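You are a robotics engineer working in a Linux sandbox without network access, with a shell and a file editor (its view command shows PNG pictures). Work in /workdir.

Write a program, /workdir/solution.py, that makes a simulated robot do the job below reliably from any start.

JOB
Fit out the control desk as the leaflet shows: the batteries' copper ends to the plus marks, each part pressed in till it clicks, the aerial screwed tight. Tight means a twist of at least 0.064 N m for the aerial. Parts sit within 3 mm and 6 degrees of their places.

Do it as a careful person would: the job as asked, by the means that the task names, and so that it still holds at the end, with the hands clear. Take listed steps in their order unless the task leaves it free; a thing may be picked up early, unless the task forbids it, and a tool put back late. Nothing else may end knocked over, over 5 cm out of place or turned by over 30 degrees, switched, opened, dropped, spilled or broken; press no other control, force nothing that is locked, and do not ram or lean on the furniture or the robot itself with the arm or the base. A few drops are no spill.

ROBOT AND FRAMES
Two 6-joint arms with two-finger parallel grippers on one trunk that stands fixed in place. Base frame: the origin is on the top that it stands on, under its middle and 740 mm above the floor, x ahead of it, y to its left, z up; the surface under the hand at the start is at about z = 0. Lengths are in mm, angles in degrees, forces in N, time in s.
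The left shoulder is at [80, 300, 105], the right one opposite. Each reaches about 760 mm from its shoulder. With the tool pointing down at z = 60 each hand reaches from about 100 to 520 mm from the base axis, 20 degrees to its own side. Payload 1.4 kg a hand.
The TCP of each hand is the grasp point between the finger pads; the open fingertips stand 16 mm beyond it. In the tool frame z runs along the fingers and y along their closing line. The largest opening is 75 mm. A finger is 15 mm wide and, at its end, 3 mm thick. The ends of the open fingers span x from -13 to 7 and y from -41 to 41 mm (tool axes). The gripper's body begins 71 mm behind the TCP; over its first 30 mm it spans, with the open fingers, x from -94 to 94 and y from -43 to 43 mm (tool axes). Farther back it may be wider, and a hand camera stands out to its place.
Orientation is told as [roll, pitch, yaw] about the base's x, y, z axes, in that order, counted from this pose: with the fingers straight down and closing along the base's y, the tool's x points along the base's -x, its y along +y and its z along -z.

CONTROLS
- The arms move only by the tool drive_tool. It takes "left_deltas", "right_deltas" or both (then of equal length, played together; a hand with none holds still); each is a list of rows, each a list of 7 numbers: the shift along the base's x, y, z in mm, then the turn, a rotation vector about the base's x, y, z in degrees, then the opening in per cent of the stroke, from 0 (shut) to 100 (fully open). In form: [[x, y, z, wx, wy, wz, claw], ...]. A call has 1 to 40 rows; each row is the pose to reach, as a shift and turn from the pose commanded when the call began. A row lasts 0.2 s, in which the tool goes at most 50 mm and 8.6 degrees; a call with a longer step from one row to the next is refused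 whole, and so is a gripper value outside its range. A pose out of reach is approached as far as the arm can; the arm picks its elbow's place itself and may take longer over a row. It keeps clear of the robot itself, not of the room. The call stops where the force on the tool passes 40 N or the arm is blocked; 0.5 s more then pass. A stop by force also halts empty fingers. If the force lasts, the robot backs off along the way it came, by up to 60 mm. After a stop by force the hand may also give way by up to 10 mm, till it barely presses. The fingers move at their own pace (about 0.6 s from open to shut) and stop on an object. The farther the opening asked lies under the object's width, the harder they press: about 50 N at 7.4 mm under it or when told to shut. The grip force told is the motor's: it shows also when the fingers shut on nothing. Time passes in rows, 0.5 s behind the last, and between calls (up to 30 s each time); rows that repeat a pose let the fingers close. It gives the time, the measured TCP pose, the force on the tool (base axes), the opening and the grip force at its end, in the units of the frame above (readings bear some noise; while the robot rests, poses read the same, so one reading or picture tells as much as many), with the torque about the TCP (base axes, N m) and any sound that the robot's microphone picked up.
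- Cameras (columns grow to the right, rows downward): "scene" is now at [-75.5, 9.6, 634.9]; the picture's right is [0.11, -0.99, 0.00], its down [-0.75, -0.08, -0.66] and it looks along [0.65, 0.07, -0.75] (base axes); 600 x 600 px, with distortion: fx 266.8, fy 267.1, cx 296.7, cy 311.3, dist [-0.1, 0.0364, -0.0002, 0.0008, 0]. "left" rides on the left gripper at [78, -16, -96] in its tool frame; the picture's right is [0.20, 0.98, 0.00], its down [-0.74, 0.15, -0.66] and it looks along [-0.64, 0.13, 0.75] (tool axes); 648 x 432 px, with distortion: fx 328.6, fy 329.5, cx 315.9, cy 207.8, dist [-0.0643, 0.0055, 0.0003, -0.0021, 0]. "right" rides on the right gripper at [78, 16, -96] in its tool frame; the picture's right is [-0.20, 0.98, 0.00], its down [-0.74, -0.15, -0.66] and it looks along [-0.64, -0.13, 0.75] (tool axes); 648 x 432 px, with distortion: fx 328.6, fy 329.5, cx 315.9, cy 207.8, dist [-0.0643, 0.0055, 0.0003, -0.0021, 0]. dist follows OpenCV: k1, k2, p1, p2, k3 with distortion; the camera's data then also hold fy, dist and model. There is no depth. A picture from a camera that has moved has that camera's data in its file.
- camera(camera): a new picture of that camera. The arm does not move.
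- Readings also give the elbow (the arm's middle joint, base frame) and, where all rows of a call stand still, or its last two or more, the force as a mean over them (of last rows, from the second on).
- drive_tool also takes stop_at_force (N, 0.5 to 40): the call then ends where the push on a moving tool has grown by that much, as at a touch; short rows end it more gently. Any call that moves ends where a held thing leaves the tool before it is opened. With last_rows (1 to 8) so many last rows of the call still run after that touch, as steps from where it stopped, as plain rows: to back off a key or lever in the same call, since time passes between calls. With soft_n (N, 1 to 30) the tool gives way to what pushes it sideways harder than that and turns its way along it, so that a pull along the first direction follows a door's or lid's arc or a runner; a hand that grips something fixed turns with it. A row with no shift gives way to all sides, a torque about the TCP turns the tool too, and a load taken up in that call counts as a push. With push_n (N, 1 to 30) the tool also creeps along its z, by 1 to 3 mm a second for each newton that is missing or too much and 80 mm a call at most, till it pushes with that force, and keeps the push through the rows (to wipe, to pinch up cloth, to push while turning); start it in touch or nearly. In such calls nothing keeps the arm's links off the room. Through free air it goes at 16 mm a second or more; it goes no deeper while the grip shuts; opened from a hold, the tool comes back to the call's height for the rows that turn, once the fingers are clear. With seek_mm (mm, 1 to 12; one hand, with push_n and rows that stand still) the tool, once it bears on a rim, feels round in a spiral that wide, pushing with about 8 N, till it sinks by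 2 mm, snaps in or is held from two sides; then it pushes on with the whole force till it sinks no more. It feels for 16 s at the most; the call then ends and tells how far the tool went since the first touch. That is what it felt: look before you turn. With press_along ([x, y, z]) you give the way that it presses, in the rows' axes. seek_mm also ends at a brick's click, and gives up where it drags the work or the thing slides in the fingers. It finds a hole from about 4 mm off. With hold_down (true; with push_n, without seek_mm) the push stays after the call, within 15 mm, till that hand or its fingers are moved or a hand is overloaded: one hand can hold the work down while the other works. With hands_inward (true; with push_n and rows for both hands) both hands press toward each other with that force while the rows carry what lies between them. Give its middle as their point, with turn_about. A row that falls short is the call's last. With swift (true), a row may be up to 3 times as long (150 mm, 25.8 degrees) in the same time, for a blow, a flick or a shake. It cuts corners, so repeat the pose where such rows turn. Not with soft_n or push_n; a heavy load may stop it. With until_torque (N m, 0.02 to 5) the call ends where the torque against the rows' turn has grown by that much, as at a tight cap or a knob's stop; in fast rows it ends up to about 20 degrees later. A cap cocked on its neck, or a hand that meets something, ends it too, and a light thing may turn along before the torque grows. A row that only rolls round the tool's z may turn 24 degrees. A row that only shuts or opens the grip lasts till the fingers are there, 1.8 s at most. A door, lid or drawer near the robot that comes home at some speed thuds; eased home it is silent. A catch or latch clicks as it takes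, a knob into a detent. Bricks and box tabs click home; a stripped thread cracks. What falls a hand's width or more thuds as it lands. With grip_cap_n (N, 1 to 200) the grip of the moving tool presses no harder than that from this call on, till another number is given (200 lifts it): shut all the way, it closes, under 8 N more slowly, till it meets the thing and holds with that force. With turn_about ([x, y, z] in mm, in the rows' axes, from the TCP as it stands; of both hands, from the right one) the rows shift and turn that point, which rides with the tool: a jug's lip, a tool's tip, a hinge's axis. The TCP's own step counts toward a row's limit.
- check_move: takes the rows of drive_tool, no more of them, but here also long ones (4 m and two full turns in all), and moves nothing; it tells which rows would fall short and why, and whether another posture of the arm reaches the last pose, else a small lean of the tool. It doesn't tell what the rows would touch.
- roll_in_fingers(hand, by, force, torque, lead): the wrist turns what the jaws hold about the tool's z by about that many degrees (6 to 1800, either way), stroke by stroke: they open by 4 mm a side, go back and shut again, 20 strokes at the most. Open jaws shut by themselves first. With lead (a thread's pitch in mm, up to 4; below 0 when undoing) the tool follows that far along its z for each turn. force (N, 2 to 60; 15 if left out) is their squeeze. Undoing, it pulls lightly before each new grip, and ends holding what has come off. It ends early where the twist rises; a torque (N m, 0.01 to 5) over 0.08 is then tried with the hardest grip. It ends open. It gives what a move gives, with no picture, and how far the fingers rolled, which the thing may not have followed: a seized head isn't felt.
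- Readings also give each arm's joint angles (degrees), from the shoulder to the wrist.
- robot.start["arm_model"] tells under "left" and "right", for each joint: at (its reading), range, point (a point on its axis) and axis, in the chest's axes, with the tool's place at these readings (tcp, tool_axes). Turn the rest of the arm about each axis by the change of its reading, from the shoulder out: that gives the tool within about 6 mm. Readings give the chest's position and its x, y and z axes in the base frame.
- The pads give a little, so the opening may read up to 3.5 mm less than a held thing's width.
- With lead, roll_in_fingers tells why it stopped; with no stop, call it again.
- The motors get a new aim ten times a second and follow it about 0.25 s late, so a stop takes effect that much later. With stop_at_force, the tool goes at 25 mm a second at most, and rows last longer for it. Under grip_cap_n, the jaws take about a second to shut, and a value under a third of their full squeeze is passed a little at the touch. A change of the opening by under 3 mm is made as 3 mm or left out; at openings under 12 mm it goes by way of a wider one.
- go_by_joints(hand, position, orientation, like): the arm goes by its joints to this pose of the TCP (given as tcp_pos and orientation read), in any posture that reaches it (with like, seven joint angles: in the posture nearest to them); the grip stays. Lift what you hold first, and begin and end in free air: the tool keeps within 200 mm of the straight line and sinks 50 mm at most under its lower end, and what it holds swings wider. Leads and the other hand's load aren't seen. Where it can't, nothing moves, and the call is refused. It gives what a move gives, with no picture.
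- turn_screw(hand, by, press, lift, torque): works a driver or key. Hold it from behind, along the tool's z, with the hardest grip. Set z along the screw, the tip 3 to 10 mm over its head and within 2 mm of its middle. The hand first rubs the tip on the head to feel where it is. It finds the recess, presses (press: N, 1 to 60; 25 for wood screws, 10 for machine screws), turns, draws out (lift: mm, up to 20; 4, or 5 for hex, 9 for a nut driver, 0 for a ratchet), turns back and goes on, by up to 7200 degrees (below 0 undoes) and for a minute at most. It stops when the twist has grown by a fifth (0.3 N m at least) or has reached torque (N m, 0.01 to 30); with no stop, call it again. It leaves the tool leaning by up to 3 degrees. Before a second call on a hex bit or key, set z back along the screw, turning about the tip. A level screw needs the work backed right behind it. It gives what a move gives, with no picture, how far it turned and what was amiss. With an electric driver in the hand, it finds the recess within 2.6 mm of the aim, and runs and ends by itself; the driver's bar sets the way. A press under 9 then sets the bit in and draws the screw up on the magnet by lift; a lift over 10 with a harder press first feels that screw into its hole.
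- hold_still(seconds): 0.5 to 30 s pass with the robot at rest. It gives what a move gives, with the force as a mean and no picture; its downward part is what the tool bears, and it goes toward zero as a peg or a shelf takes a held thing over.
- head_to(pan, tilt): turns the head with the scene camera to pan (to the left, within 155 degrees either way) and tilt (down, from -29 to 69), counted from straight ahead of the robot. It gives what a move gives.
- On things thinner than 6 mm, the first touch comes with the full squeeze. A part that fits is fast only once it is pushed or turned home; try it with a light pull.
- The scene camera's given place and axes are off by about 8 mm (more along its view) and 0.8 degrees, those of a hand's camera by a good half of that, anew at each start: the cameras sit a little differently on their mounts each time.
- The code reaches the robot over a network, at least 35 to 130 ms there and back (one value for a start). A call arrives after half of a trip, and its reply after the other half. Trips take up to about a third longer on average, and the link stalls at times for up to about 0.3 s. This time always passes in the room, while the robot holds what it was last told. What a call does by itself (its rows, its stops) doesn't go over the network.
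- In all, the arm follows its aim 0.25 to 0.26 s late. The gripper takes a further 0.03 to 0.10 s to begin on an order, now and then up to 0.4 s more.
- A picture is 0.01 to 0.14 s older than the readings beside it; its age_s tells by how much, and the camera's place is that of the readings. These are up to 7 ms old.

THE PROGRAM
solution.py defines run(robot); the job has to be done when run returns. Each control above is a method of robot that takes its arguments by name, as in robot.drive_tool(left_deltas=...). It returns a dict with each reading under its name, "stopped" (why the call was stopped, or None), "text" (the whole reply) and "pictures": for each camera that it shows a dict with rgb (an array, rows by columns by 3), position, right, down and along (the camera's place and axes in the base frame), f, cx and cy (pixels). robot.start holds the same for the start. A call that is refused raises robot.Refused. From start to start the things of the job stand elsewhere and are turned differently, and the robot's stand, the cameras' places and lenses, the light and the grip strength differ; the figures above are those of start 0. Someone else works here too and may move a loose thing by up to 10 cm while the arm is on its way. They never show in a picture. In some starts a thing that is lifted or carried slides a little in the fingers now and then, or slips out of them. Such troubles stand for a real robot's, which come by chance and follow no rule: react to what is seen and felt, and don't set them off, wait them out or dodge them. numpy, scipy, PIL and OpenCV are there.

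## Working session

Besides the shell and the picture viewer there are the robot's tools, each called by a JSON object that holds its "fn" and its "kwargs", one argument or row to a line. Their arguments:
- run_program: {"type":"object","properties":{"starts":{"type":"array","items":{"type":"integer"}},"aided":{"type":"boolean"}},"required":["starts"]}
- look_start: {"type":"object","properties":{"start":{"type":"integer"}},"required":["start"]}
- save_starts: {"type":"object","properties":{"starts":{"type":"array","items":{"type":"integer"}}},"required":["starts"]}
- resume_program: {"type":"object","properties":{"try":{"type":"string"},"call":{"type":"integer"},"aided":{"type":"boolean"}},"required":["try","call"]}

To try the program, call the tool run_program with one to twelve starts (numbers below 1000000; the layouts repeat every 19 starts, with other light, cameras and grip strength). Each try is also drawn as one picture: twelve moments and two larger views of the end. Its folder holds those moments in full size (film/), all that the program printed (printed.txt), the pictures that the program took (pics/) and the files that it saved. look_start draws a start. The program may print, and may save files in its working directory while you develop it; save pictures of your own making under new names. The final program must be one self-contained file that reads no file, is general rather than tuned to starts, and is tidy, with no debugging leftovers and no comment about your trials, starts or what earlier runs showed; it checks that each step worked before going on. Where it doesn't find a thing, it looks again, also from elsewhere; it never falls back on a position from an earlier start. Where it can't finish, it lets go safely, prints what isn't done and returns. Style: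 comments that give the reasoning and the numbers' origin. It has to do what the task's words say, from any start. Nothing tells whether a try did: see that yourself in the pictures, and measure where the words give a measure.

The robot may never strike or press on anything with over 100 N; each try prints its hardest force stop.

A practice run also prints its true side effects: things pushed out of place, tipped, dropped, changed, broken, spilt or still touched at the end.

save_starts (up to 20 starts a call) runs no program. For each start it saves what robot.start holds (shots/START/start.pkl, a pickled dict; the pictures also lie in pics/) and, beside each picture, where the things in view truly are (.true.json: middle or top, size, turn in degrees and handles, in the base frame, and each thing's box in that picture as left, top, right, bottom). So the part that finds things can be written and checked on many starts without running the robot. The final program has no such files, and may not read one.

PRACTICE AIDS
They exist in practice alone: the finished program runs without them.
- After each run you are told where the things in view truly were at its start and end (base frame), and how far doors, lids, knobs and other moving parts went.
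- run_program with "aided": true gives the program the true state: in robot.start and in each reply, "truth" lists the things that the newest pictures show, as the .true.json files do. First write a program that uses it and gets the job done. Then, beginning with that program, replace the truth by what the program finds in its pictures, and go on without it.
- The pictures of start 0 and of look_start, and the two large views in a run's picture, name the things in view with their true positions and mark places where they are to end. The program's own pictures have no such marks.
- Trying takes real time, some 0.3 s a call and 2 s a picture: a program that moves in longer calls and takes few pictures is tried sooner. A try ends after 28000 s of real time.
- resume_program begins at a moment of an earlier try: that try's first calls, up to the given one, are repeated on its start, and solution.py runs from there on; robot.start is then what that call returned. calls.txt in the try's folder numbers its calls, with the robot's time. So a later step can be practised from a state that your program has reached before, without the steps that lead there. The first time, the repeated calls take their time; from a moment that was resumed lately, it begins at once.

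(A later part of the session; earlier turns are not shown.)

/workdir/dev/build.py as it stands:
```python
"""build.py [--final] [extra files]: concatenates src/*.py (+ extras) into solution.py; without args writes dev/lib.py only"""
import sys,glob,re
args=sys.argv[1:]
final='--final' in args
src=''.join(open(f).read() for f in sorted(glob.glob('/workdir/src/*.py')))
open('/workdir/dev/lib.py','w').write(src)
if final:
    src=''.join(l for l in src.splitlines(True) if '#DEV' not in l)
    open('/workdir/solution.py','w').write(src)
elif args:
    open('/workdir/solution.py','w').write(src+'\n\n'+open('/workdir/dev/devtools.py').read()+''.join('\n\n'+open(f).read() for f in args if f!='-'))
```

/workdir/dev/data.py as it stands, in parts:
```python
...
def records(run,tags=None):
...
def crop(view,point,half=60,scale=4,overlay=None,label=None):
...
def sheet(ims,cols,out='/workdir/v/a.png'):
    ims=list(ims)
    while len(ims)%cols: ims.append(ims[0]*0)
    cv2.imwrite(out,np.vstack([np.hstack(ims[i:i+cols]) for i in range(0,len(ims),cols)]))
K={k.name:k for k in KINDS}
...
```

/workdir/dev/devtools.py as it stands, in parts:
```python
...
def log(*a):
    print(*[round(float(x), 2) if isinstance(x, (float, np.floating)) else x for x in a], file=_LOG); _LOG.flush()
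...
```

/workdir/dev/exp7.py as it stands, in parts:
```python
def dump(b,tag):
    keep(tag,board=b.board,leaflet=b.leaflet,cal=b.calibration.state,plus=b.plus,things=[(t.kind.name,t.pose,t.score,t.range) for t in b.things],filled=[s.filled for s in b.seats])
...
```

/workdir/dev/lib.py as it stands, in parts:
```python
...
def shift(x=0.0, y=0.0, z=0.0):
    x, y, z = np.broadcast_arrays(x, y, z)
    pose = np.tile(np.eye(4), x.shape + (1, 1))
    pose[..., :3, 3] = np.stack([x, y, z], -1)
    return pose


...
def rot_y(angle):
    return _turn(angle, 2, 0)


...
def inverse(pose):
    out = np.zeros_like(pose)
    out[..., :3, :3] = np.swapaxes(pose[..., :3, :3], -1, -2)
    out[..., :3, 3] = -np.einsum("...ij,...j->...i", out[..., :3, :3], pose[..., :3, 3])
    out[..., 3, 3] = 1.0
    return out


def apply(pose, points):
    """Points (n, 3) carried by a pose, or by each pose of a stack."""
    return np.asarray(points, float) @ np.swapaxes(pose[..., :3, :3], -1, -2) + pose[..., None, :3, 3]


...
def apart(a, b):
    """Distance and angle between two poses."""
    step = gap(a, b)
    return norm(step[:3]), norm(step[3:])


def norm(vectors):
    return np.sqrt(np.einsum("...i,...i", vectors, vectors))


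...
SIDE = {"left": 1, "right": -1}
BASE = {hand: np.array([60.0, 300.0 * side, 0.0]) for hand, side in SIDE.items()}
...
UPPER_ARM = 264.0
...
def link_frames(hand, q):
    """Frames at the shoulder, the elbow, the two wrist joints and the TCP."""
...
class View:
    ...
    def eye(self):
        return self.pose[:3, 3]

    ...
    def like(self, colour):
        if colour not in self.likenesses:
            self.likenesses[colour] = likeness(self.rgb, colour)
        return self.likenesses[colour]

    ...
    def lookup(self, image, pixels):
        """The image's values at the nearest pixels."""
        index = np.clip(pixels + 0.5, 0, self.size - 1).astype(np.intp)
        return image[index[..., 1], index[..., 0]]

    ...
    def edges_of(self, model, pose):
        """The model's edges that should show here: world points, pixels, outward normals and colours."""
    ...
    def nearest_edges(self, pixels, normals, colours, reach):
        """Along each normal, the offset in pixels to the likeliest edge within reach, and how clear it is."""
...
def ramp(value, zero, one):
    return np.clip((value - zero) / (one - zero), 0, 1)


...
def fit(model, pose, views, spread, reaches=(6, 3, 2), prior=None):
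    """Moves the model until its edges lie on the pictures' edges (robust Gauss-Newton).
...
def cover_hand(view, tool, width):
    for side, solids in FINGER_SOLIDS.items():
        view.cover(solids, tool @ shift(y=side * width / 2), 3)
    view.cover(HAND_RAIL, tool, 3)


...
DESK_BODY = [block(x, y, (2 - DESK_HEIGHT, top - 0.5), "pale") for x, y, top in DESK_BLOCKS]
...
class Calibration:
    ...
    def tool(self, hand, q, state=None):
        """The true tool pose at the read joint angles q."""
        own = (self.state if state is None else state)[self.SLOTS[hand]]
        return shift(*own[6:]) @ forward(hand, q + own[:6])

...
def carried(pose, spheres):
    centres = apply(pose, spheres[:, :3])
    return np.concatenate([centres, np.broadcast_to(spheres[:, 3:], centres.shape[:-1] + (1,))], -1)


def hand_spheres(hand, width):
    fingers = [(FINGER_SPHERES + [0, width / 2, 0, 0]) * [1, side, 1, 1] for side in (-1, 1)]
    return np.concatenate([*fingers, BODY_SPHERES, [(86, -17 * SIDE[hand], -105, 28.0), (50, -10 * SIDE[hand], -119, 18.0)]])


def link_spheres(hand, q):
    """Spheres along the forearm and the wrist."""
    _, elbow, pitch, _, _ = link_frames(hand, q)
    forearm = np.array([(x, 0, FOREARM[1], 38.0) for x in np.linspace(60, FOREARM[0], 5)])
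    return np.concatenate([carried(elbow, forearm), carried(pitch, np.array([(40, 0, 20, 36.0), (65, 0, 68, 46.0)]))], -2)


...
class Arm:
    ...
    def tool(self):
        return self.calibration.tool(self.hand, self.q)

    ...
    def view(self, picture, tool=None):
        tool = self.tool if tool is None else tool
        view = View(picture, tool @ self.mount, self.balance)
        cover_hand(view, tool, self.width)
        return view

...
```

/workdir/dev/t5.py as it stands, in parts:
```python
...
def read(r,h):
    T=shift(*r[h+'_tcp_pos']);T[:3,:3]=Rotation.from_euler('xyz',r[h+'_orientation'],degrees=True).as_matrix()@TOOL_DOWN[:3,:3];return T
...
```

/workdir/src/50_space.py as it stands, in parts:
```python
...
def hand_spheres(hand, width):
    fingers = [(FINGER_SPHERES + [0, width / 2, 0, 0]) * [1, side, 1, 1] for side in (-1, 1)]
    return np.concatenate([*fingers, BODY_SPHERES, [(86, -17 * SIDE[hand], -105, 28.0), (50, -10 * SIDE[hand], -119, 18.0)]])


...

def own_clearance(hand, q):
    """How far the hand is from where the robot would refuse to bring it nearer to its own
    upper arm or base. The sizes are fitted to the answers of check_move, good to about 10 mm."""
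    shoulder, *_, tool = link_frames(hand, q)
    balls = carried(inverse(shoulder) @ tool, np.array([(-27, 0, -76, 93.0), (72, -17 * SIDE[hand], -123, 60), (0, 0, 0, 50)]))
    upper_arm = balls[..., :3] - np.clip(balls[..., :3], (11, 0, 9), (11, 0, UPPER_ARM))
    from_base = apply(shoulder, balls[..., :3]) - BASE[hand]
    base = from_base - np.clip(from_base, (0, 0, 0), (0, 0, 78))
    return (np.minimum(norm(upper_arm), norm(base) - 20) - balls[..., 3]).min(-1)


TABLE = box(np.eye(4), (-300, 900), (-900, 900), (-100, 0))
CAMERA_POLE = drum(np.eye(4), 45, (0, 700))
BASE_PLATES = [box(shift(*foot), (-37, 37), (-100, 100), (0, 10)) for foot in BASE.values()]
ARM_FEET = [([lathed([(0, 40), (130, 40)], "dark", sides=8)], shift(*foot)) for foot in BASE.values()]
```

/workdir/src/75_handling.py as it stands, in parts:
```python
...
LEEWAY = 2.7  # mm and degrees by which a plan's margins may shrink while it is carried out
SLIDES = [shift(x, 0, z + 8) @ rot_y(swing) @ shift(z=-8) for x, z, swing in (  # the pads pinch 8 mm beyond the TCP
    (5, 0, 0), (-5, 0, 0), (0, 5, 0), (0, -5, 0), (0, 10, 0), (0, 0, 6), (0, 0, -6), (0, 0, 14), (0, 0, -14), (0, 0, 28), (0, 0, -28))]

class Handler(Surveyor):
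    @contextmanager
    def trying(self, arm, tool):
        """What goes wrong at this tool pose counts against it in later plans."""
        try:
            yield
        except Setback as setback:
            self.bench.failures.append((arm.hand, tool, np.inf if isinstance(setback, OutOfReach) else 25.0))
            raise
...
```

```bash
cd /workdir/dev && cat > t25.py <<'E'
from data import *
from scipy.optimize import minimize
T,W,Y,Q=pickle.load(open('probe3.pkl','rb'))
ok=np.isfinite(Q).all(1);T,W,Y,Q=T[ok],W[ok],Y[ok],Q[ok]
sh,el,pi,ya,_=link_frames('left',Q)
H=hand_spheres('left',40);keepi=[i for i,s in enumerate(H) if s[3]>0 or s[2]==16]
S=np.array([carried(t,hand_spheres('left',w)[keepi]) for t,w in zip(T,W)]);nh=S.shape[1]
S=np.concatenate([S,link_spheres('left',Q)[:,-3:]],1)
def bx(P,lo,hi):
    b=np.maximum(lo-P,P-hi);return norm(np.maximum(b,0))+np.minimum(b.max(-1),0)
Psh=np.einsum('nij,nkj->nki',inverse(sh)[:,:3,:3],S[...,:3])+inverse(sh)[:,None,:3,3]
Pb=S[...,:3]-BASE['left'];r=S[...,3]
def dist(p):
    up=norm(Psh-np.clip(Psh,(p[0],-abs(p[1]),p[2]),(p[0],abs(p[1]),264)))-p[3]
    shm=norm(Psh-np.clip(Psh,(p[4],-abs(p[5]),p[6]),(p[4],abs(p[5]),p[6])))-p[7]
    base=norm(Pb-np.clip(Pb,(0,0,0),(0,0,p[8])))-p[9]
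    plate=bx(Pb,np.array([-37,-100,0]),np.array([37,100,10]))-p[10]
    pole=bx(S[...,:3],np.array([-60,-abs(p[11]),0]),np.array([p[12],abs(p[11]),700]))-p[13]
    bar=bx(S[...,:3],np.array([-60,-300,-10]),np.array([p[14],300,p[15]]))
    return np.stack([(d-r)[:,:(nh if i<1 else None)].min(1) for i,d in enumerate((up,shm,base,plate,pole,bar))],1)
def loss(p):
    d=dist(p).min(1)
    return np.where(Y==2,np.log1p((d/4)**2)*.5,np.log1p(np.logaddexp(0,np.where(Y==1,1,-1)*d/2))).mean()
rng=np.random.default_rng(0)
for i in range(2):
    p0=np.array([0,5,0,35,0,20,0,40,70,50,8,15,10,10,20,20.])+rng.normal(size=16)*3
    res=minimize(lambda p:loss(p)+1e-6*np.sum((p-p0)**2),p0,method='Powell',options=dict(maxfev=2500));D=dist(res.x);d=D.min(1)
    print(round(res.fun,3),res.x.round(0),np.bincount(D[Y>0].argmin(1)))
    for y in range(3): print(y,np.percentile(d[Y==y],[0,1,5,25,50,75,95,99,100]))
for i in np.flatnonzero((Y>0)&(d>14))[:30]: print(Y[i],D[i].round(),Q[i],T[i,:3,3])
pickle.dump(res.x,open('own.pkl','wb'))
E
time python3 t25.py
```

```text
0.237 [ -9.   6.  -1.  33.  12.   1. -12.  30.  68.  45.  22.  13.  -1.  -3.  56.  23.] [132 341   3 162 180  75]
0 [-26.9 -13.6  -2.3  10.3  22.9  36.   54.3  74.3 105.2]
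1 [-58.2 -49.4 -38.5 -22.6 -12.4  -4.1   6.3  17.8  52. ]
2 [-46.4 -43.2 -22.8  -5.7   0.8   6.7  17.7  26.2  31.1]
0.236 [-19.   0.   1.  44.  14.   1. -11.  29.  60.  57.  22.   0. -12.   9.  55.  22.] [131 310  36 163 181  72]
0 [-27.1 -13.3  -1.9  10.2  23.1  36.4  55.2  74.5 108.3]
1 [-67.1 -52.9 -39.1 -22.7 -12.6  -4.2   6.8  18.1  52.6]
2 [-45.4 -42.7 -21.2  -5.5   1.2   7.   18.7  26.8  32.6]
2 [ 38.  37.  54.  15. 114.  23.] [-71.1 -26.1 139.6  63.8  -5.1 -28.1] [ 67.  170.   60.2]
2 [132. 173. 184. 165.  17.  35.] [-91.6  20.2  92.5  69.7   7.1 -18.7] [57.9 -8.8 74.6]
2 [ 78. 124. 139. 101.  19.  38.] [-88.1  13.  105.   75.3  -1.5  -9.8] [55.4 73.4 76.8]
2 [120. 115. 131. 117.  20.  38.] [-89.5  -7.1 121.1  54.6   1.8 -33.9] [43.1 52.1 79. ]
1 [30. 15. 28. 24. 27. 51.] [-94.3 -14.3 137.3  74.6  16.5  35.1] [124.4 204.5  72.9]
2 [33. 18. 31. 24. 27. 52.] [-93.7 -13.7 136.9  74.3  16.7  35.7] [126.  202.   72.9]
2 [169. 163. 174. 144.  15.  45.] [-85.6   2.8 117.3  49.8  -3.   60.4] [112.1   6.9  55.5]
2 [187. 168. 173. 113.  15.  43.] [-78.1  -2.1 128.9  18.1 -46.3  45. ] [ 33.  -51.8  79.5]
1 [68. 51. 69. 27. 45. 41.] [ -80.7  -18.5  133.    76.4   17.9 -107.5] [ 95.4 153.2  65.1]
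2 [ 21.  36.  49.  14. 124.  27.] [-68.4 -25.6 138.8  64.3  -7.5 -18.3] [ 72.5 172.2  63. ]
2 [119. 109. 117.  91.  36.  24.] [-84.5   5.1 125.2  44.6   5.4  43.6] [130.1  47.2  16.5]
1 [ 35.  20.  32.  22. 112.  31.] [-71.7 -19.4 138.1  78.4  -7.6 -60.3] [ 30.2 198.8  72. ]
2 [53. 38. 51. 26. 94. 31.] [-75.4 -15.6 135.5  76.7  -8.7 -63.9] [ 24.9 180.6  72. ]
2 [203. 186. 188. 126.  20.  22.] [-81.6   6.  121.4  25.4 -43.8  48.8] [ 21.3 -61.6  60.2]
1 [69. 54. 79. 65. 53. 67.] [-114.3  -27.8  133.9   78.9   41.4 -100.8] [ 74.2 142.9 101.4]
1 [213. 239. 243. 191.  26.  34.] [-87.5  20.4 101.9  59.3  -0.2  81.8] [117.8 -35.9  32.3]
2 [213. 239. 243. 190.  33.  40.] [-86.2  20.2 102.2  59.3  -0.2  83.1] [125.7 -34.5  32.3]
2 [154. 140. 147.  93.  16.  34.] [-64.9   3.5 125.4  57.3 -33.6 -70.2] [42.8 38.9 74.5]
2 [44. 25. 44. 15. 62. 17.] [-85.6 -22.5 138.2  72.   -0.5 -93.5] [ 25.4 160.8  58.5]
1 [34. 28. 46. 18. 79. 27.] [-80.7 -25.8 137.9  67.6 -15.9  53.4] [ 69.5 170.1  62.3]
2 [39. 36. 50. 21. 74. 27.] [-81.  -23.5 136.6  66.5 -15.9  53.1] [ 70.2 161.1  62.3]
2 [179. 173. 179. 133.  40.  16.] [-73.1  14.7 108.3  72.8 -40.7  99.2] [66.3 20.2 55.3]
2 [126. 147. 152. 101.  15.  43.] [-88.6   6.6 108.9  71.9  -1.3 -37.2] [35.3 67.3 82.7]
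2 [176. 253. 257. 214.  18.  26.] [-99.9  31.5  78.1  77.7  -4.6  58.1] [ 22.4 -53.9  66.5]
2 [207. 210. 213. 155.  30.  38.] [ -72.    14.3  120.1   39.4  -48.6 -104.5] [ 16.3 -60.9  82.8]
2 [190. 172. 176. 116.  16.  30.] [-83.   -2.1 130.2  12.  -33.4  39.5] [ 36.3 -66.3  68.4]
1 [ 30.  16.  20.  20. 124.  36.] [-39.3  -9.8 136.9  79.9 -10.  -51.8] [ 79.7 202.4  71. ]
2 [ 59.  46.  51.  28. 100.  39.] [-45.   -4.3 132.1  78.2 -12.6 -56.9] [ 85.8 172.1  71. ]
2 [143. 128. 137.  97.  26.  14.] [-90.1   3.1 121.2  44.3  15.4 -34.3] [79.9 17.6 36.7]
2 [157. 146. 156. 117.  14.  17.] [-86.3  -1.3 122.6  55.6 -12.6  71.7] [80.8 47.  46.9]
real	6m34.555s
user	5m54.129s
sys	0m40.278s
```

```bash
cd /workdir/dev && cat > t25.py <<'E'
from data import *
from scipy.optimize import minimize
T,W,Y,Q=pickle.load(open('probe3.pkl','rb'))
ok=np.isfinite(Q).all(1)&(Y<2);T,W,Y,Q=T[ok],W[ok],Y[ok],Q[ok]
sh,el,pi,ya,_=link_frames('left',Q);TS=inverse(sh)@T;PS=inverse(sh)@pi
def dist(p):
    balls=np.array([(p[0],0,p[1]),(p[2],-17,p[3]),(p[4],0,p[5]),(-44,0,-166)]);r=np.array([p[6],p[7],p[8],p[9]])
    Psh=apply(TS,balls);Pw=apply(T,balls);Pb=Pw-BASE['left']
    up=norm(Psh-np.clip(Psh,(p[10],0,p[11]),(p[10],0,264)))
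    base=norm(Pb-np.clip(Pb,(0,0,0),(0,0,p[12])))-p[13]
    plate=norm(Pb-np.clip(Pb,(0,-p[14],p[15]),(0,p[14],p[15])))-p[16]
    pole=norm(Pw-np.clip(Pw,(p[17],0,0),(p[17],0,700)))-p[18]
    bar=norm(Pw-np.clip(Pw,(p[19],-300,p[20]),(p[19],300,p[20])))-p[21]
    return np.concatenate([d-r for d in (up,base,plate,pole,bar)],1)
sg=np.where(Y==1,1,-1)
def loss(p,s):
    D=dist(p);d=-s*np.log(np.exp(-D/s).sum(1)+1e-300)
    return np.log1p(np.logaddexp(0,sg*d/2)).mean()
rng=np.random.default_rng(int(sys.argv[1]))
for i in range(3):
    p0=np.array([-27,-76,72,-123,0,0,93,60,50,60,11,9,78,20,90,0,0,-10,-5,0,10,0.])+rng.normal(size=22)*8
    res=minimize(lambda p:loss(p,2.)+2e-6*np.sum((p-p0)**2),p0,method='L-BFGS-B',options=dict(maxiter=120,eps=.05));D=dist(res.x);d=D.min(1)
    print(round(res.fun,3),'errors',((d<0)!=(Y==1)).sum(),res.x.round(0),'\n',np.bincount(D[Y>0].argmin(1),minlength=20).reshape(5,4).tolist())
    print(np.percentile(d[Y==0],[0,1,5]),np.percentile(d[Y==1],[90,95,99,100]))
E
export OMP_NUM_THREADS=1; (timeout 200 python3 t25.py 0 &  timeout 200 python3 t25.py 1; wait)
```

```text
0.128 errors 146 [ -28.  -70.   75. -119.   -7.    3.   94.   60.   57.   54.    7.    2.   72.   19.   88.   34.   -4.  -16.  -16.    1.   13.   -1.] 
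 [[198, 141, 0, 0], [19, 8, 1, 0], [30, 10, 38, 0], [57, 23, 0, 2], [3, 8, 28, 0]]
[-43.7  -9.2  -0.1] [ 1.5  5.6 15.2 46.1]
0.13 errors 148 [ -29.  -77.   70. -123.  -16.   -5.   89.   58.   70.   46.   15.    6.   81.   23.   79.   25.    3.   -9.  -15.   -3.   17.  -10.] 
 [[172, 138, 4, 0], [24, 15, 10, 0], [13, 6, 63, 0], [67, 21, 2, 1], [0, 6, 24, 0]]
[-33.6  -8.3  -0.4] [ 1.7  7.2 17.9 48.2]
0.127 errors 139 [ -29.  -73.   73. -118.  -13.   -5.   89.   57.   67.   46.   12.   -0.   85.   20.   73.   32.    5.   -9.  -15.   -7.   17.   -6.] 
 [[185, 139, 9, 0], [10, 8, 2, 0], [15, 14, 64, 0], [68, 21, 2, 1], [0, 6, 22, 0]]
[-31.2  -9.8   0.1] [ 1.4  6.3 18.  49.1]
0.129 errors 142 [ -28.  -69.   76. -117.  -10.    7.   95.   61.   54.   53.    6.    0.   60.   14.   85.   27.    2.  -16.  -16.    1.    8.    2.] 
 [[210, 146, 0, 0], [6, 1, 0, 0], [31, 13, 38, 0], [61, 21, 0, 2], [3, 8, 26, 0]]
[-45.2 -10.   -0.1] [ 1.4  5.4 15.6 48.1]
0.128 errors 150 [ -29.  -74.   71. -119.  -14.  -12.   87.   56.   66.   46.   15.    1.   78.   25.   78.   32.    6.  -10.  -13.   12.   28.  -14.] 
 [[180, 135, 8, 0], [19, 13, 3, 0], [16, 11, 61, 0], [58, 21, 2, 2], [2, 6, 29, 0]]
[-32.6  -7.7  -0.8] [ 1.5  5.5 15.5 48.7]
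0.13 errors 143 [ -29.  -66.   80. -112.  -11.   -3.   90.   55.   67.   73.    7.   -7.   96.   20.   73.   28.    5.  -18.  -10.    2.    9.   -4.] 
 [[180, 120, 9, 1], [17, 26, 2, 0], [20, 14, 57, 0], [54, 19, 2, 11], [1, 7, 26, 0]]
[-44.7  -9.3   0. ] [ 1.8  5.1 17.1 49. ]
```

```bash
cd /workdir && python3 - <<'E'
s=open('src/50_space.py').read()
s=s.replace("[(86, -17 * SIDE[hand], -105, 28.0), (50, -10 * SIDE[hand], -119, 18.0)]","[(88, -18 * SIDE[hand], -108, 20.0), (54, -11 * SIDE[hand], -119, 16.0)]")
a=s.index("def own_clearance");b=s.index("TABLE = ")
s=s[:a]+'''def own_clearance(hand, q):
    """How far the hand is from where the robot would refuse to bring it nearer to itself. Three balls
    and the robot's parts as rods are fitted to the answers of check_move, good to about 15 mm."""
    shoulder, *_, tool = link_frames(hand, q)
    balls = carried(tool, np.array([(-28, 0, -72, 92.0), (74, -17 * SIDE[hand], -120, 59), (-10, 0, 0, 60)]))
    centres, foot = balls[..., :3], BASE[hand]

    def beside(points, low, high):
        return norm(points - np.clip(points, low, high))

    upper_arm = beside(apply(inverse(shoulder), centres), (9, 0, 2), (9, 0, UPPER_ARM))
    base, plate = beside(centres - foot, (0, 0, 0), (0, 0, 72)) - 19, beside(centres - foot, (0, -85, 30), (0, 85, 30))
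    pole, beam = beside(centres, (-27, 0, 0), (-27, 0, 700)), beside(centres, (0, -300, 12), (0, 300, 12))
    return (np.min([upper_arm, base, plate, pole, beam], 0) - balls[..., 3]).min(-1)


'''+s[b:]
open('src/50_space.py','w').write(s)
E
python3 dev/build.py; cd dev; cat > t26.py <<'E'
from data import *
for run in sys.argv[1:]:
    R=records(run,['hover','load']);prev=None;line=''
    for t,k in R:
        if t=='hover':
            if line: print(line)
            prev=None;line='';continue
        ih=inverse(k['tool'])@k['pose']
        if prev is None: line=f"{run[4:]} {k['kind'][:7]} {k['view'].n}:"
        else:
            mm,deg=apart(prev,ih);line+=(f" [{k['view'].n}:{mm:.0f}mm,{deg:.0f}d]" if mm>2.5 or deg>5 else ' .')
        prev=ih
    print(line)
E
python3 t26.py 013_start0 013_start4 013_start7 013_start13; ls ../runs/013_start0/pics | head -8
```

```text
start0 battery 13: . . .
start0 battery 19: . [21:8mm,7d] . . . [25:9mm,2d] [26:3mm,7d] [27:8mm,3d] [28:12mm,2d] . . . . . . [35:3mm,3d]
start0 battery 38: . . .
start0 battery 44: . . [47:6mm,4d] . [49:4mm,29d] [50:5mm,1d] . . . [54:12mm,3d] [55:3mm,2d] . . . .
start4 battery 11: . . .
start4 battery 17: . . .
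start4 battery 23: . [25:9mm,4d] . [27:9mm,3d] .
start4 battery 31: .
start4 battery 35: . . . . .
start4 battery 43: . . .
start4 radio m 49: .
start4 radio m 53: .
start4 radio m 57: . . .
start4 trim kn 63: . . .
start4 arming  69: [70:15mm,40d] [71:11mm,35d] . [73:4mm,6d]
start7 battery 14: . . . . [19:3mm,3d]
start7 battery 22: . . . . .
start7 battery 30: . [32:3mm,13d] .
start7 battery 36: . . .
start7 battery 42: . . .
start7 radio m 48: .
start7 radio m 52: . . [55:5mm,8d] [57:6mm,5d]
start7 radio m 62: .
start7 trim kn 66: . [68:3mm,3d] . . .
start7 arming  75: .
start7 arming  79: . . . . . . . . . . . . . . . .
start7 joystic 98: .
start7 joystic 102: .
start7 joystic 106: . . .
start13 battery 14: . . .
start13 battery 20: . . . . .
start13 battery 28: . . .
start13 battery 36: .
start13 battery 41: . . . . .
start13 battery 49: [50:3mm,2d] . .
start13 trim kn 57: . . .
start13 arming  63: . [65:7mm,25d] [66:8mm,25d] . .
start13 joystic 71: .
start13 joystic 75: .
start13 joystic 81: .
start13 joystic 87: .
start13 joystic 92: .
start13 joystic 96: .
start13 joystic 100: . . .
000_left.json
000_left.png
000_right.json
000_right.png
000_scene.json
000_scene.png
004_left.json
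004_left.png
```

```bash
cd /workdir/dev && cat > t27.py <<'E'
from data import *
ims=[]
for spec in sys.argv[1:]:
    run,ns=spec.split(':');ns=list(map(int,ns.split(',')))
    for t,k in records(run,['load']):
        v=k['view']
        if v.n in ns:
            kind=K[k['kind']];cover_hand(v,k['tool'],k['width']);_,px,_,_=v.edges_of(kind.shape,k['pose'])
            ims.append(crop(v,apply(k['pose'],[kind.middle])[0],66,3,[(px,(0,255,0))],f'{run[4:]} {v.n}'))
sheet(ims,4)
E
python3 t27.py 013_start0:19,20,21,25,46,47,49 013_start4:69,70,71 013_start13:64,65; ls ../runs/013_start0/ ../runs/013_start0/pics | grep -c true
```

```text
0
```

View /workdir/v/a.png

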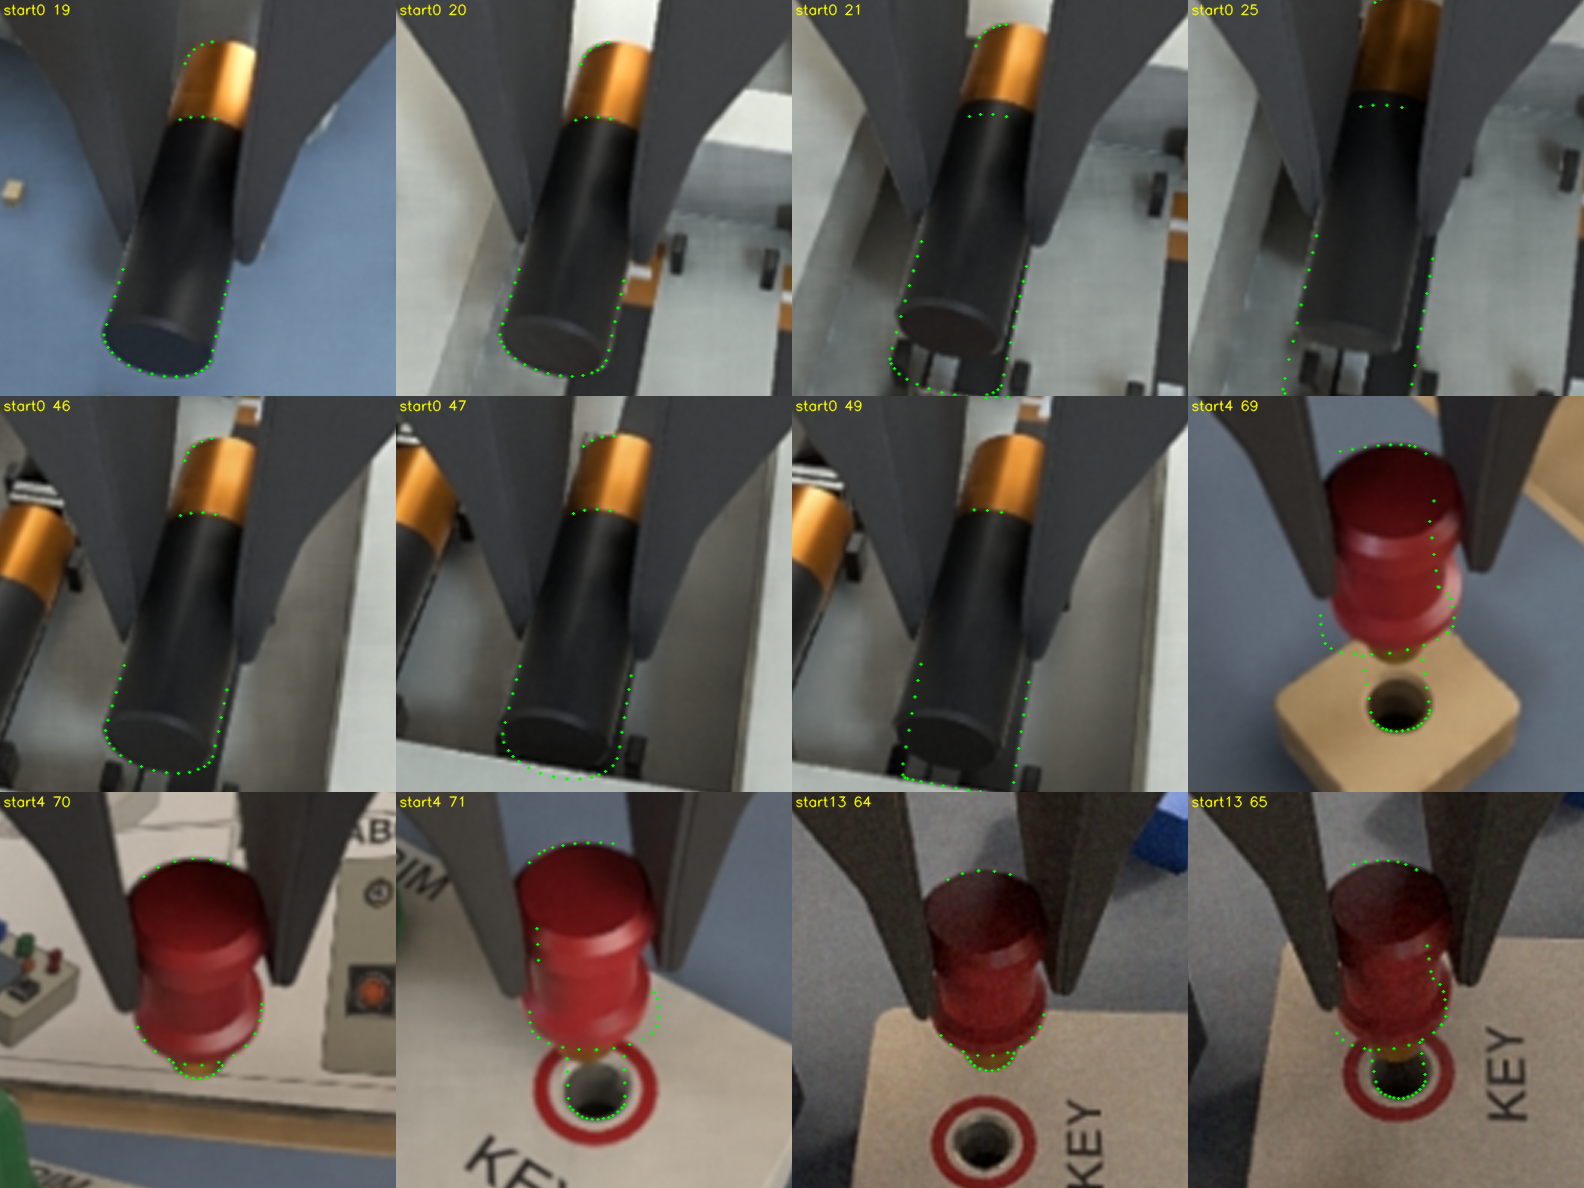

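```bash
cd /workdir && cat >> src/48_finding.py <<'E'


# How a part can move between flat pads, which pinch it 8 mm beyond the TCP.
SLIDES = [shift(x, 0, z + 8) @ rot_y(swing) @ shift(z=-8) for x, z, swing in (
    (0, 0, 0), (5, 0, 0), (-5, 0, 0), (0, 5, 0), (0, -5, 0), (0, 10, 0),
    (0, 0, 7), (0, 0, -7), (0, 0, 15), (0, 0, -15), (0, 0, 28), (0, 0, -28))]


def support(view, kind, pose):
    """-1..1: each edge that is there speaks for the pose, each wrong colour just inside an edge against it.

    An edge that is lost against a background of the part's own colour says nothing.
    """
    _, pixels, normals, colours = view.edges_of(kind.shape, pose)
    if len(pixels) < 8:
        return -1.0
    found, clear = view.nearest_edges(pixels, normals, colours, 2)
    evidence = clear * ramp(abs(found), 1.4, 0.6)
    for colour in set(colours) - {"any", "slate"}:
        chosen = colours == colour
        own = np.max([view.lookup(view.like(colour), pixels[chosen] - k * normals[chosen]) for k in (2, 3.5)], 0)
        evidence[chosen] = evidence[chosen] * (0.5 + 0.5 * own) - (1 - evidence[chosen]) * (1 - own)
    return evidence.mean()


def find_in_hand(view, kind, tool, in_hand, known):
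    """How a part lies in the fingers: (pose in the tool's frame, support).

    Once that is known from an earlier picture, a change has to be plain to be believed, as holes
    and printed marks behind the part offer edges of the same shape.
    """
    turn = np.kron(np.eye(2), tool[:3, :3])

    def fitted(start, mm):
        spread = np.array([mm, 0.2, mm, 0.3, 2 * mm, 0.3] if known else [mm, 0.7, mm, 1.5, 2 * mm, 1.5])
        return fit(kind.shape, tool @ start, [view], turn @ np.diag(spread**-2) @ turn.T, (3 * mm + 2, 2 * mm + 1, 3, 2)).pose

    poses = [tool @ in_hand, fitted(in_hand, 1.0 if known else 1.5), *[fitted(slide @ in_hand, 2.5) for slide in SLIDES]]
    supports = np.array([support(view, kind, pose) for pose in poses])
    changes = np.array([norm(apply(pose, kind.skin) - apply(poses[0], kind.skin)).mean() for pose in poses])
    doubts = np.minimum(0.06 * changes, 0.1 + 0.01 * changes) + 0.04 * (changes > 0) if known else 0.015 * changes + 0.3 * (changes == 0)
    best = np.argmax(supports - doubts)
    return inverse(tool) @ poses[best], supports[best]
E
python3 - <<'E'
s=open('src/75_handling.py').read()
a=s.index("SLIDES = [");b=s.index("class Handler")
s=s[:a]+"\n\n"+s[b:]
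open('src/75_handling.py','w').write(s)
E
python3 dev/build.py; cd dev; cat > t26.py <<'E'
from data import *
import time
rng=np.random.default_rng(0);stats={}
for run in sys.argv[1:]:
    seqs=[]
    for t,k in records(run,['hover','load']):
        if t=='hover': seqs.append([])
        else: cover_hand(k['view'],k['tool'],k['width']);seqs[-1].append(k)
    for seq in filter(None,seqs):
        kind=K[seq[0]['kind']];k=seq[1] if seq[0]['view'].n==69 and 'start4' in run else seq[0]
        ih=inverse(k['tool'])@k['pose'];line=f"{run[4:]} {kind.name[:7]} {seq[0]['view'].n}:"
        for i,k in enumerate(seq):
            new,s=find_in_hand(k['view'],kind,k['tool'],ih,i>0);mm,deg=apart(ih,new);ih=new
            line+=f" [{k['view'].n}:{mm:.1f}mm,{deg:.0f}d {s:.2f}]" if mm>0.01 else f' {s:.2f}'
            if i in(1,2,3):
                bad=shift(rng.normal()*3,0,rng.normal()*3+8)@rot_y(rng.normal()*7)@shift(z=-8)@ih
                got,s=find_in_hand(k['view'],kind,k['tool'],bad,True)
                e=lambda p:norm(apply(p,kind.skin)-apply(ih,kind.skin)).mean()
                stats.setdefault(kind.name,[]).append((round(e(bad),1),round(e(got),1)))
        print(line)
for k,v in stats.items(): print(k,' '.join(f'{a}>{b}' for a,b in v))
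E
time python3 t26.py 013_start0 013_start4 013_start7 013_start13
```

```text
start0 battery 13: [13:0.1mm,0d 1.00] 0.81 [15:0.2mm,0d 0.79] [16:0.5mm,2d 0.64]
start0 battery 19: [19:0.1mm,0d 0.99] 0.81 0.71 [22:0.2mm,2d 0.85] 0.72 [24:0.2mm,12d 0.87] 0.79 [26:0.8mm,14d 0.64] 0.72 [28:0.2mm,0d 0.75] 0.79 0.75 0.86 0.75 0.77 0.69 0.94
start0 battery 38: [38:0.0mm,0d 0.91] 0.84 0.70 [41:0.4mm,1d 0.63]
start0 battery 44: [44:0.1mm,0d 1.00] 0.79 [46:0.3mm,0d 0.84] [47:0.2mm,1d 0.76] 0.86 0.73 0.73 [51:2.2mm,17d 0.52] [52:1.2mm,3d 0.74] 0.72 [54:0.1mm,2d 0.75] 0.74 [56:0.6mm,1d 0.91] 0.93 [58:0.3mm,1d 0.93] 0.95
start4 battery 11: [11:0.0mm,0d 0.96] 0.81 [13:0.1mm,0d 0.84] [14:2.9mm,0d 0.64]
start4 battery 17: [17:0.0mm,0d 0.99] 0.83 0.77 0.65
start4 battery 23: [23:0.1mm,0d 0.86] [24:0.1mm,1d 0.79] 0.74 0.66 [27:0.1mm,1d 0.86] 0.69
start4 battery 31: [31:0.2mm,0d 0.98] 0.94
start4 battery 35: [35:0.1mm,0d 0.91] 0.89 [37:0.1mm,0d 0.74] 0.68 0.68 [40:0.2mm,1d 0.76]
start4 battery 43: [43:0.1mm,0d 0.86] [44:0.3mm,0d 0.74] 0.79 [46:0.1mm,0d 0.89]
start4 radio m 49: [49:0.1mm,0d 0.91] 0.93
start4 radio m 53: [53:0.1mm,0d 0.85] 0.79
start4 radio m 57: [57:0.3mm,1d 0.67] 0.92 0.92 [60:2.0mm,18d 0.79]
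start4 trim kn 63: [63:0.1mm,1d 1.00] 0.76 0.79 0.77
start4 arming  69: [69:0.1mm,0d 0.67] 0.81 0.45 0.58 [73:17.0mm,29d 0.27]
start7 battery 14: [14:0.3mm,0d 0.80] 0.63 0.61 [17:0.5mm,0d 0.59] 0.50 [19:4.6mm,11d 0.52]
start7 battery 22: [22:0.0mm,0d 0.81] [23:3.8mm,7d 0.75] [24:3.0mm,7d 0.68] 0.64 0.56 [27:4.7mm,23d 0.39]
start7 battery 30: [30:0.2mm,0d 0.83] 0.64 0.52 0.22
start7 battery 36: [36:0.1mm,0d 0.92] 0.76 0.73 [39:0.8mm,0d 0.72]
start7 battery 42: [42:0.0mm,0d 0.92] [43:0.7mm,1d 0.87] 0.88 [45:0.9mm,1d 0.90]
start7 radio m 48: [48:0.1mm,0d 0.87] 0.98
start7 radio m 52: [52:0.1mm,0d 0.91] 0.93 0.86 0.39 0.94
start7 radio m 62: [62:0.6mm,2d 0.95] 0.85
start7 trim kn 66: [66:0.4mm,2d 0.37] 0.65 0.59 0.61 0.65 0.62
start7 arming  75: [75:0.0mm,0d 0.38] [76:0.2mm,0d 0.32]
start7 arming  79: [79:0.1mm,0d 0.74] 0.75 [81:1.0mm,3d 0.77] 0.37 0.80 0.37 0.76 0.62 0.74 0.65 0.85 0.58 0.71 0.61 0.83 0.61 0.68
start7 joystic 98: [98:0.3mm,0d 0.53] 0.53
start7 joystic 102: [102:6.0mm,16d 0.51] 0.47
start7 joystic 106: [106:0.4mm,1d 0.82] 0.86 0.76 0.67
start13 battery 14: [14:0.1mm,0d 0.98] 0.65 0.64 0.69
start13 battery 20: [20:0.1mm,0d 0.97] 0.85 0.85 0.71 [24:0.1mm,0d 0.73] 0.46
start13 battery 28: [28:0.0mm,0d 0.99] 0.78 0.79 [31:5.0mm,3d 0.38]
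start13 battery 36: [36:0.4mm,0d 0.99] 0.76
start13 battery 41: [41:0.1mm,0d 0.93] 0.82 0.82 0.77 0.84 [46:0.2mm,0d 0.52]
start13 battery 49: [49:0.0mm,0d 0.81] [50:3.4mm,2d 0.78] 0.72 [52:0.7mm,1d 0.85]
start13 trim kn 57: [57:0.3mm,1d 0.96] 0.68 0.79 0.57
start13 arming  63: [63:0.6mm,0d 0.82] 0.73 0.40 0.69 [67:0.1mm,0d 0.55] 0.39
start13 joystic 71: [71:0.3mm,1d 0.91] 0.93
start13 joystic 75: [75:0.3mm,0d 0.63] [76:1.0mm,1d 0.52]
start13 joystic 81: [81:0.2mm,0d 0.82] 0.74
start13 joystic 87: [87:0.2mm,0d 0.80] 0.71
start13 joystic 92: [92:0.3mm,0d 0.50] 0.47
start13 joystic 96: [96:0.1mm,0d 0.90] 0.61
start13 joystic 100: [100:0.0mm,0d 0.86] 0.88 0.82 [103:1.2mm,2d 0.90]
battery 1.3>0.6 1.6>0.8 4.6>7.7 4.2>1.2 7.8>1.9 2.9>0.2 3.3>1.1 4.7>1.4 2.7>1.9 3.0>1.0 3.2>0.1 2.0>1.1 2.2>0.5 6.6>0.6 4.9>0.5 5.5>0.1 6.9>0.5 3.6>0.9 4.1>0.8 4.2>0.8 4.2>2.5 1.9>1.8 6.5>0.5 6.5>1.1 5.2>1.3 3.8>1.2 3.5>5.3 4.6>0.5 4.4>0.1 4.4>0.3 4.1>0.5 5.3>3.4 7.9>0.4 1.8>4.3 3.7>0.7 2.5>0.1 2.0>1.3 2.2>1.0 2.3>0.4 9.4>0.6 3.1>0.3 5.1>0.4 3.2>1.0 5.8>1.4 6.8>1.2 10.9>1.4 4.5>2.5 5.4>0.4 7.8>0.5 3.7>0.1
battery cover 5.3>0.1 6.0>2.2 5.7>0.0 7.3>0.1 5.0>0.2 7.9>0.1 6.7>0.2 3.6>3.8 8.7>0.1
radio module 4.4>0.9 5.8>0.1 4.8>1.2 2.2>2.2 3.9>1.3 3.8>0.3 3.2>0.9 6.1>2.1 2.5>10.4 3.4>0.1
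trim knob 4.1>0.7 3.1>1.7 4.0>0.5 6.5>6.4 3.0>5.8 1.2>6.7 3.7>0.6 2.3>1.5 4.7>0.3
arming plug 7.5>0.3 0.6>0.0 4.7>0.6 4.0>0.4 6.2>0.3 2.9>0.1 5.5>1.2 8.1>1.0 5.0>0.3 3.0>0.5
joystick module 3.0>3.6 5.4>2.2 2.8>0.6 4.9>0.1 7.0>0.4 4.4>0.2 7.3>0.4 3.2>0.1 4.4>1.4 5.3>2.2 3.4>0.6 4.2>0.1 4.2>0.5 11.3>0.1
real	1m45.128s
user	1m36.394s
sys	0m8.774s
```

```bash
cd /workdir/dev && cat > t26.py <<'E'
from data import *
ims=[]
for run in sys.argv[1:]:
    seqs=[]
    for t,k in records(run,['hover','load','lineup']):
        if t=='hover': seqs.append([])
        elif t=='lineup': seqs[-1][-1]['view'].blockers=[(DESK_BODY,k['desk'])]
        else: cover_hand(k['view'],k['tool'],k['width']);seqs[-1].append(k)
    for seq in filter(None,seqs):
        kind=K[seq[0]['kind']];k=seq[1] if seq[0]['view'].n==69 and 'start4' in run else seq[0]
        ih=inverse(k['tool'])@k['pose']
        for i,k in enumerate(seq):
            v=k['view'];new,s=find_in_hand(v,kind,k['tool'],ih,i>0);mm,deg=apart(ih,new)
            if (mm>1.5 or deg>4 or s<.4):
                ims.append(crop(v,apply(k['tool']@ih,[kind.middle])[0],66,2.5,[(v.edges_of(kind.shape,k['tool']@p)[1],c) for p,c in((ih,(0,0,255)),(new,(0,255,0)))],f'{run[4:]} {v.n} {mm:.1f} {deg:.0f} {s:.2f} {support(v,kind,k["tool"]@ih):.2f}'))
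            ih=new
print(len(ims));sheet(ims[:20],5)
E
python3 t26.py 013_start0 013_start4 013_start7 013_start13
```

```text
16
```

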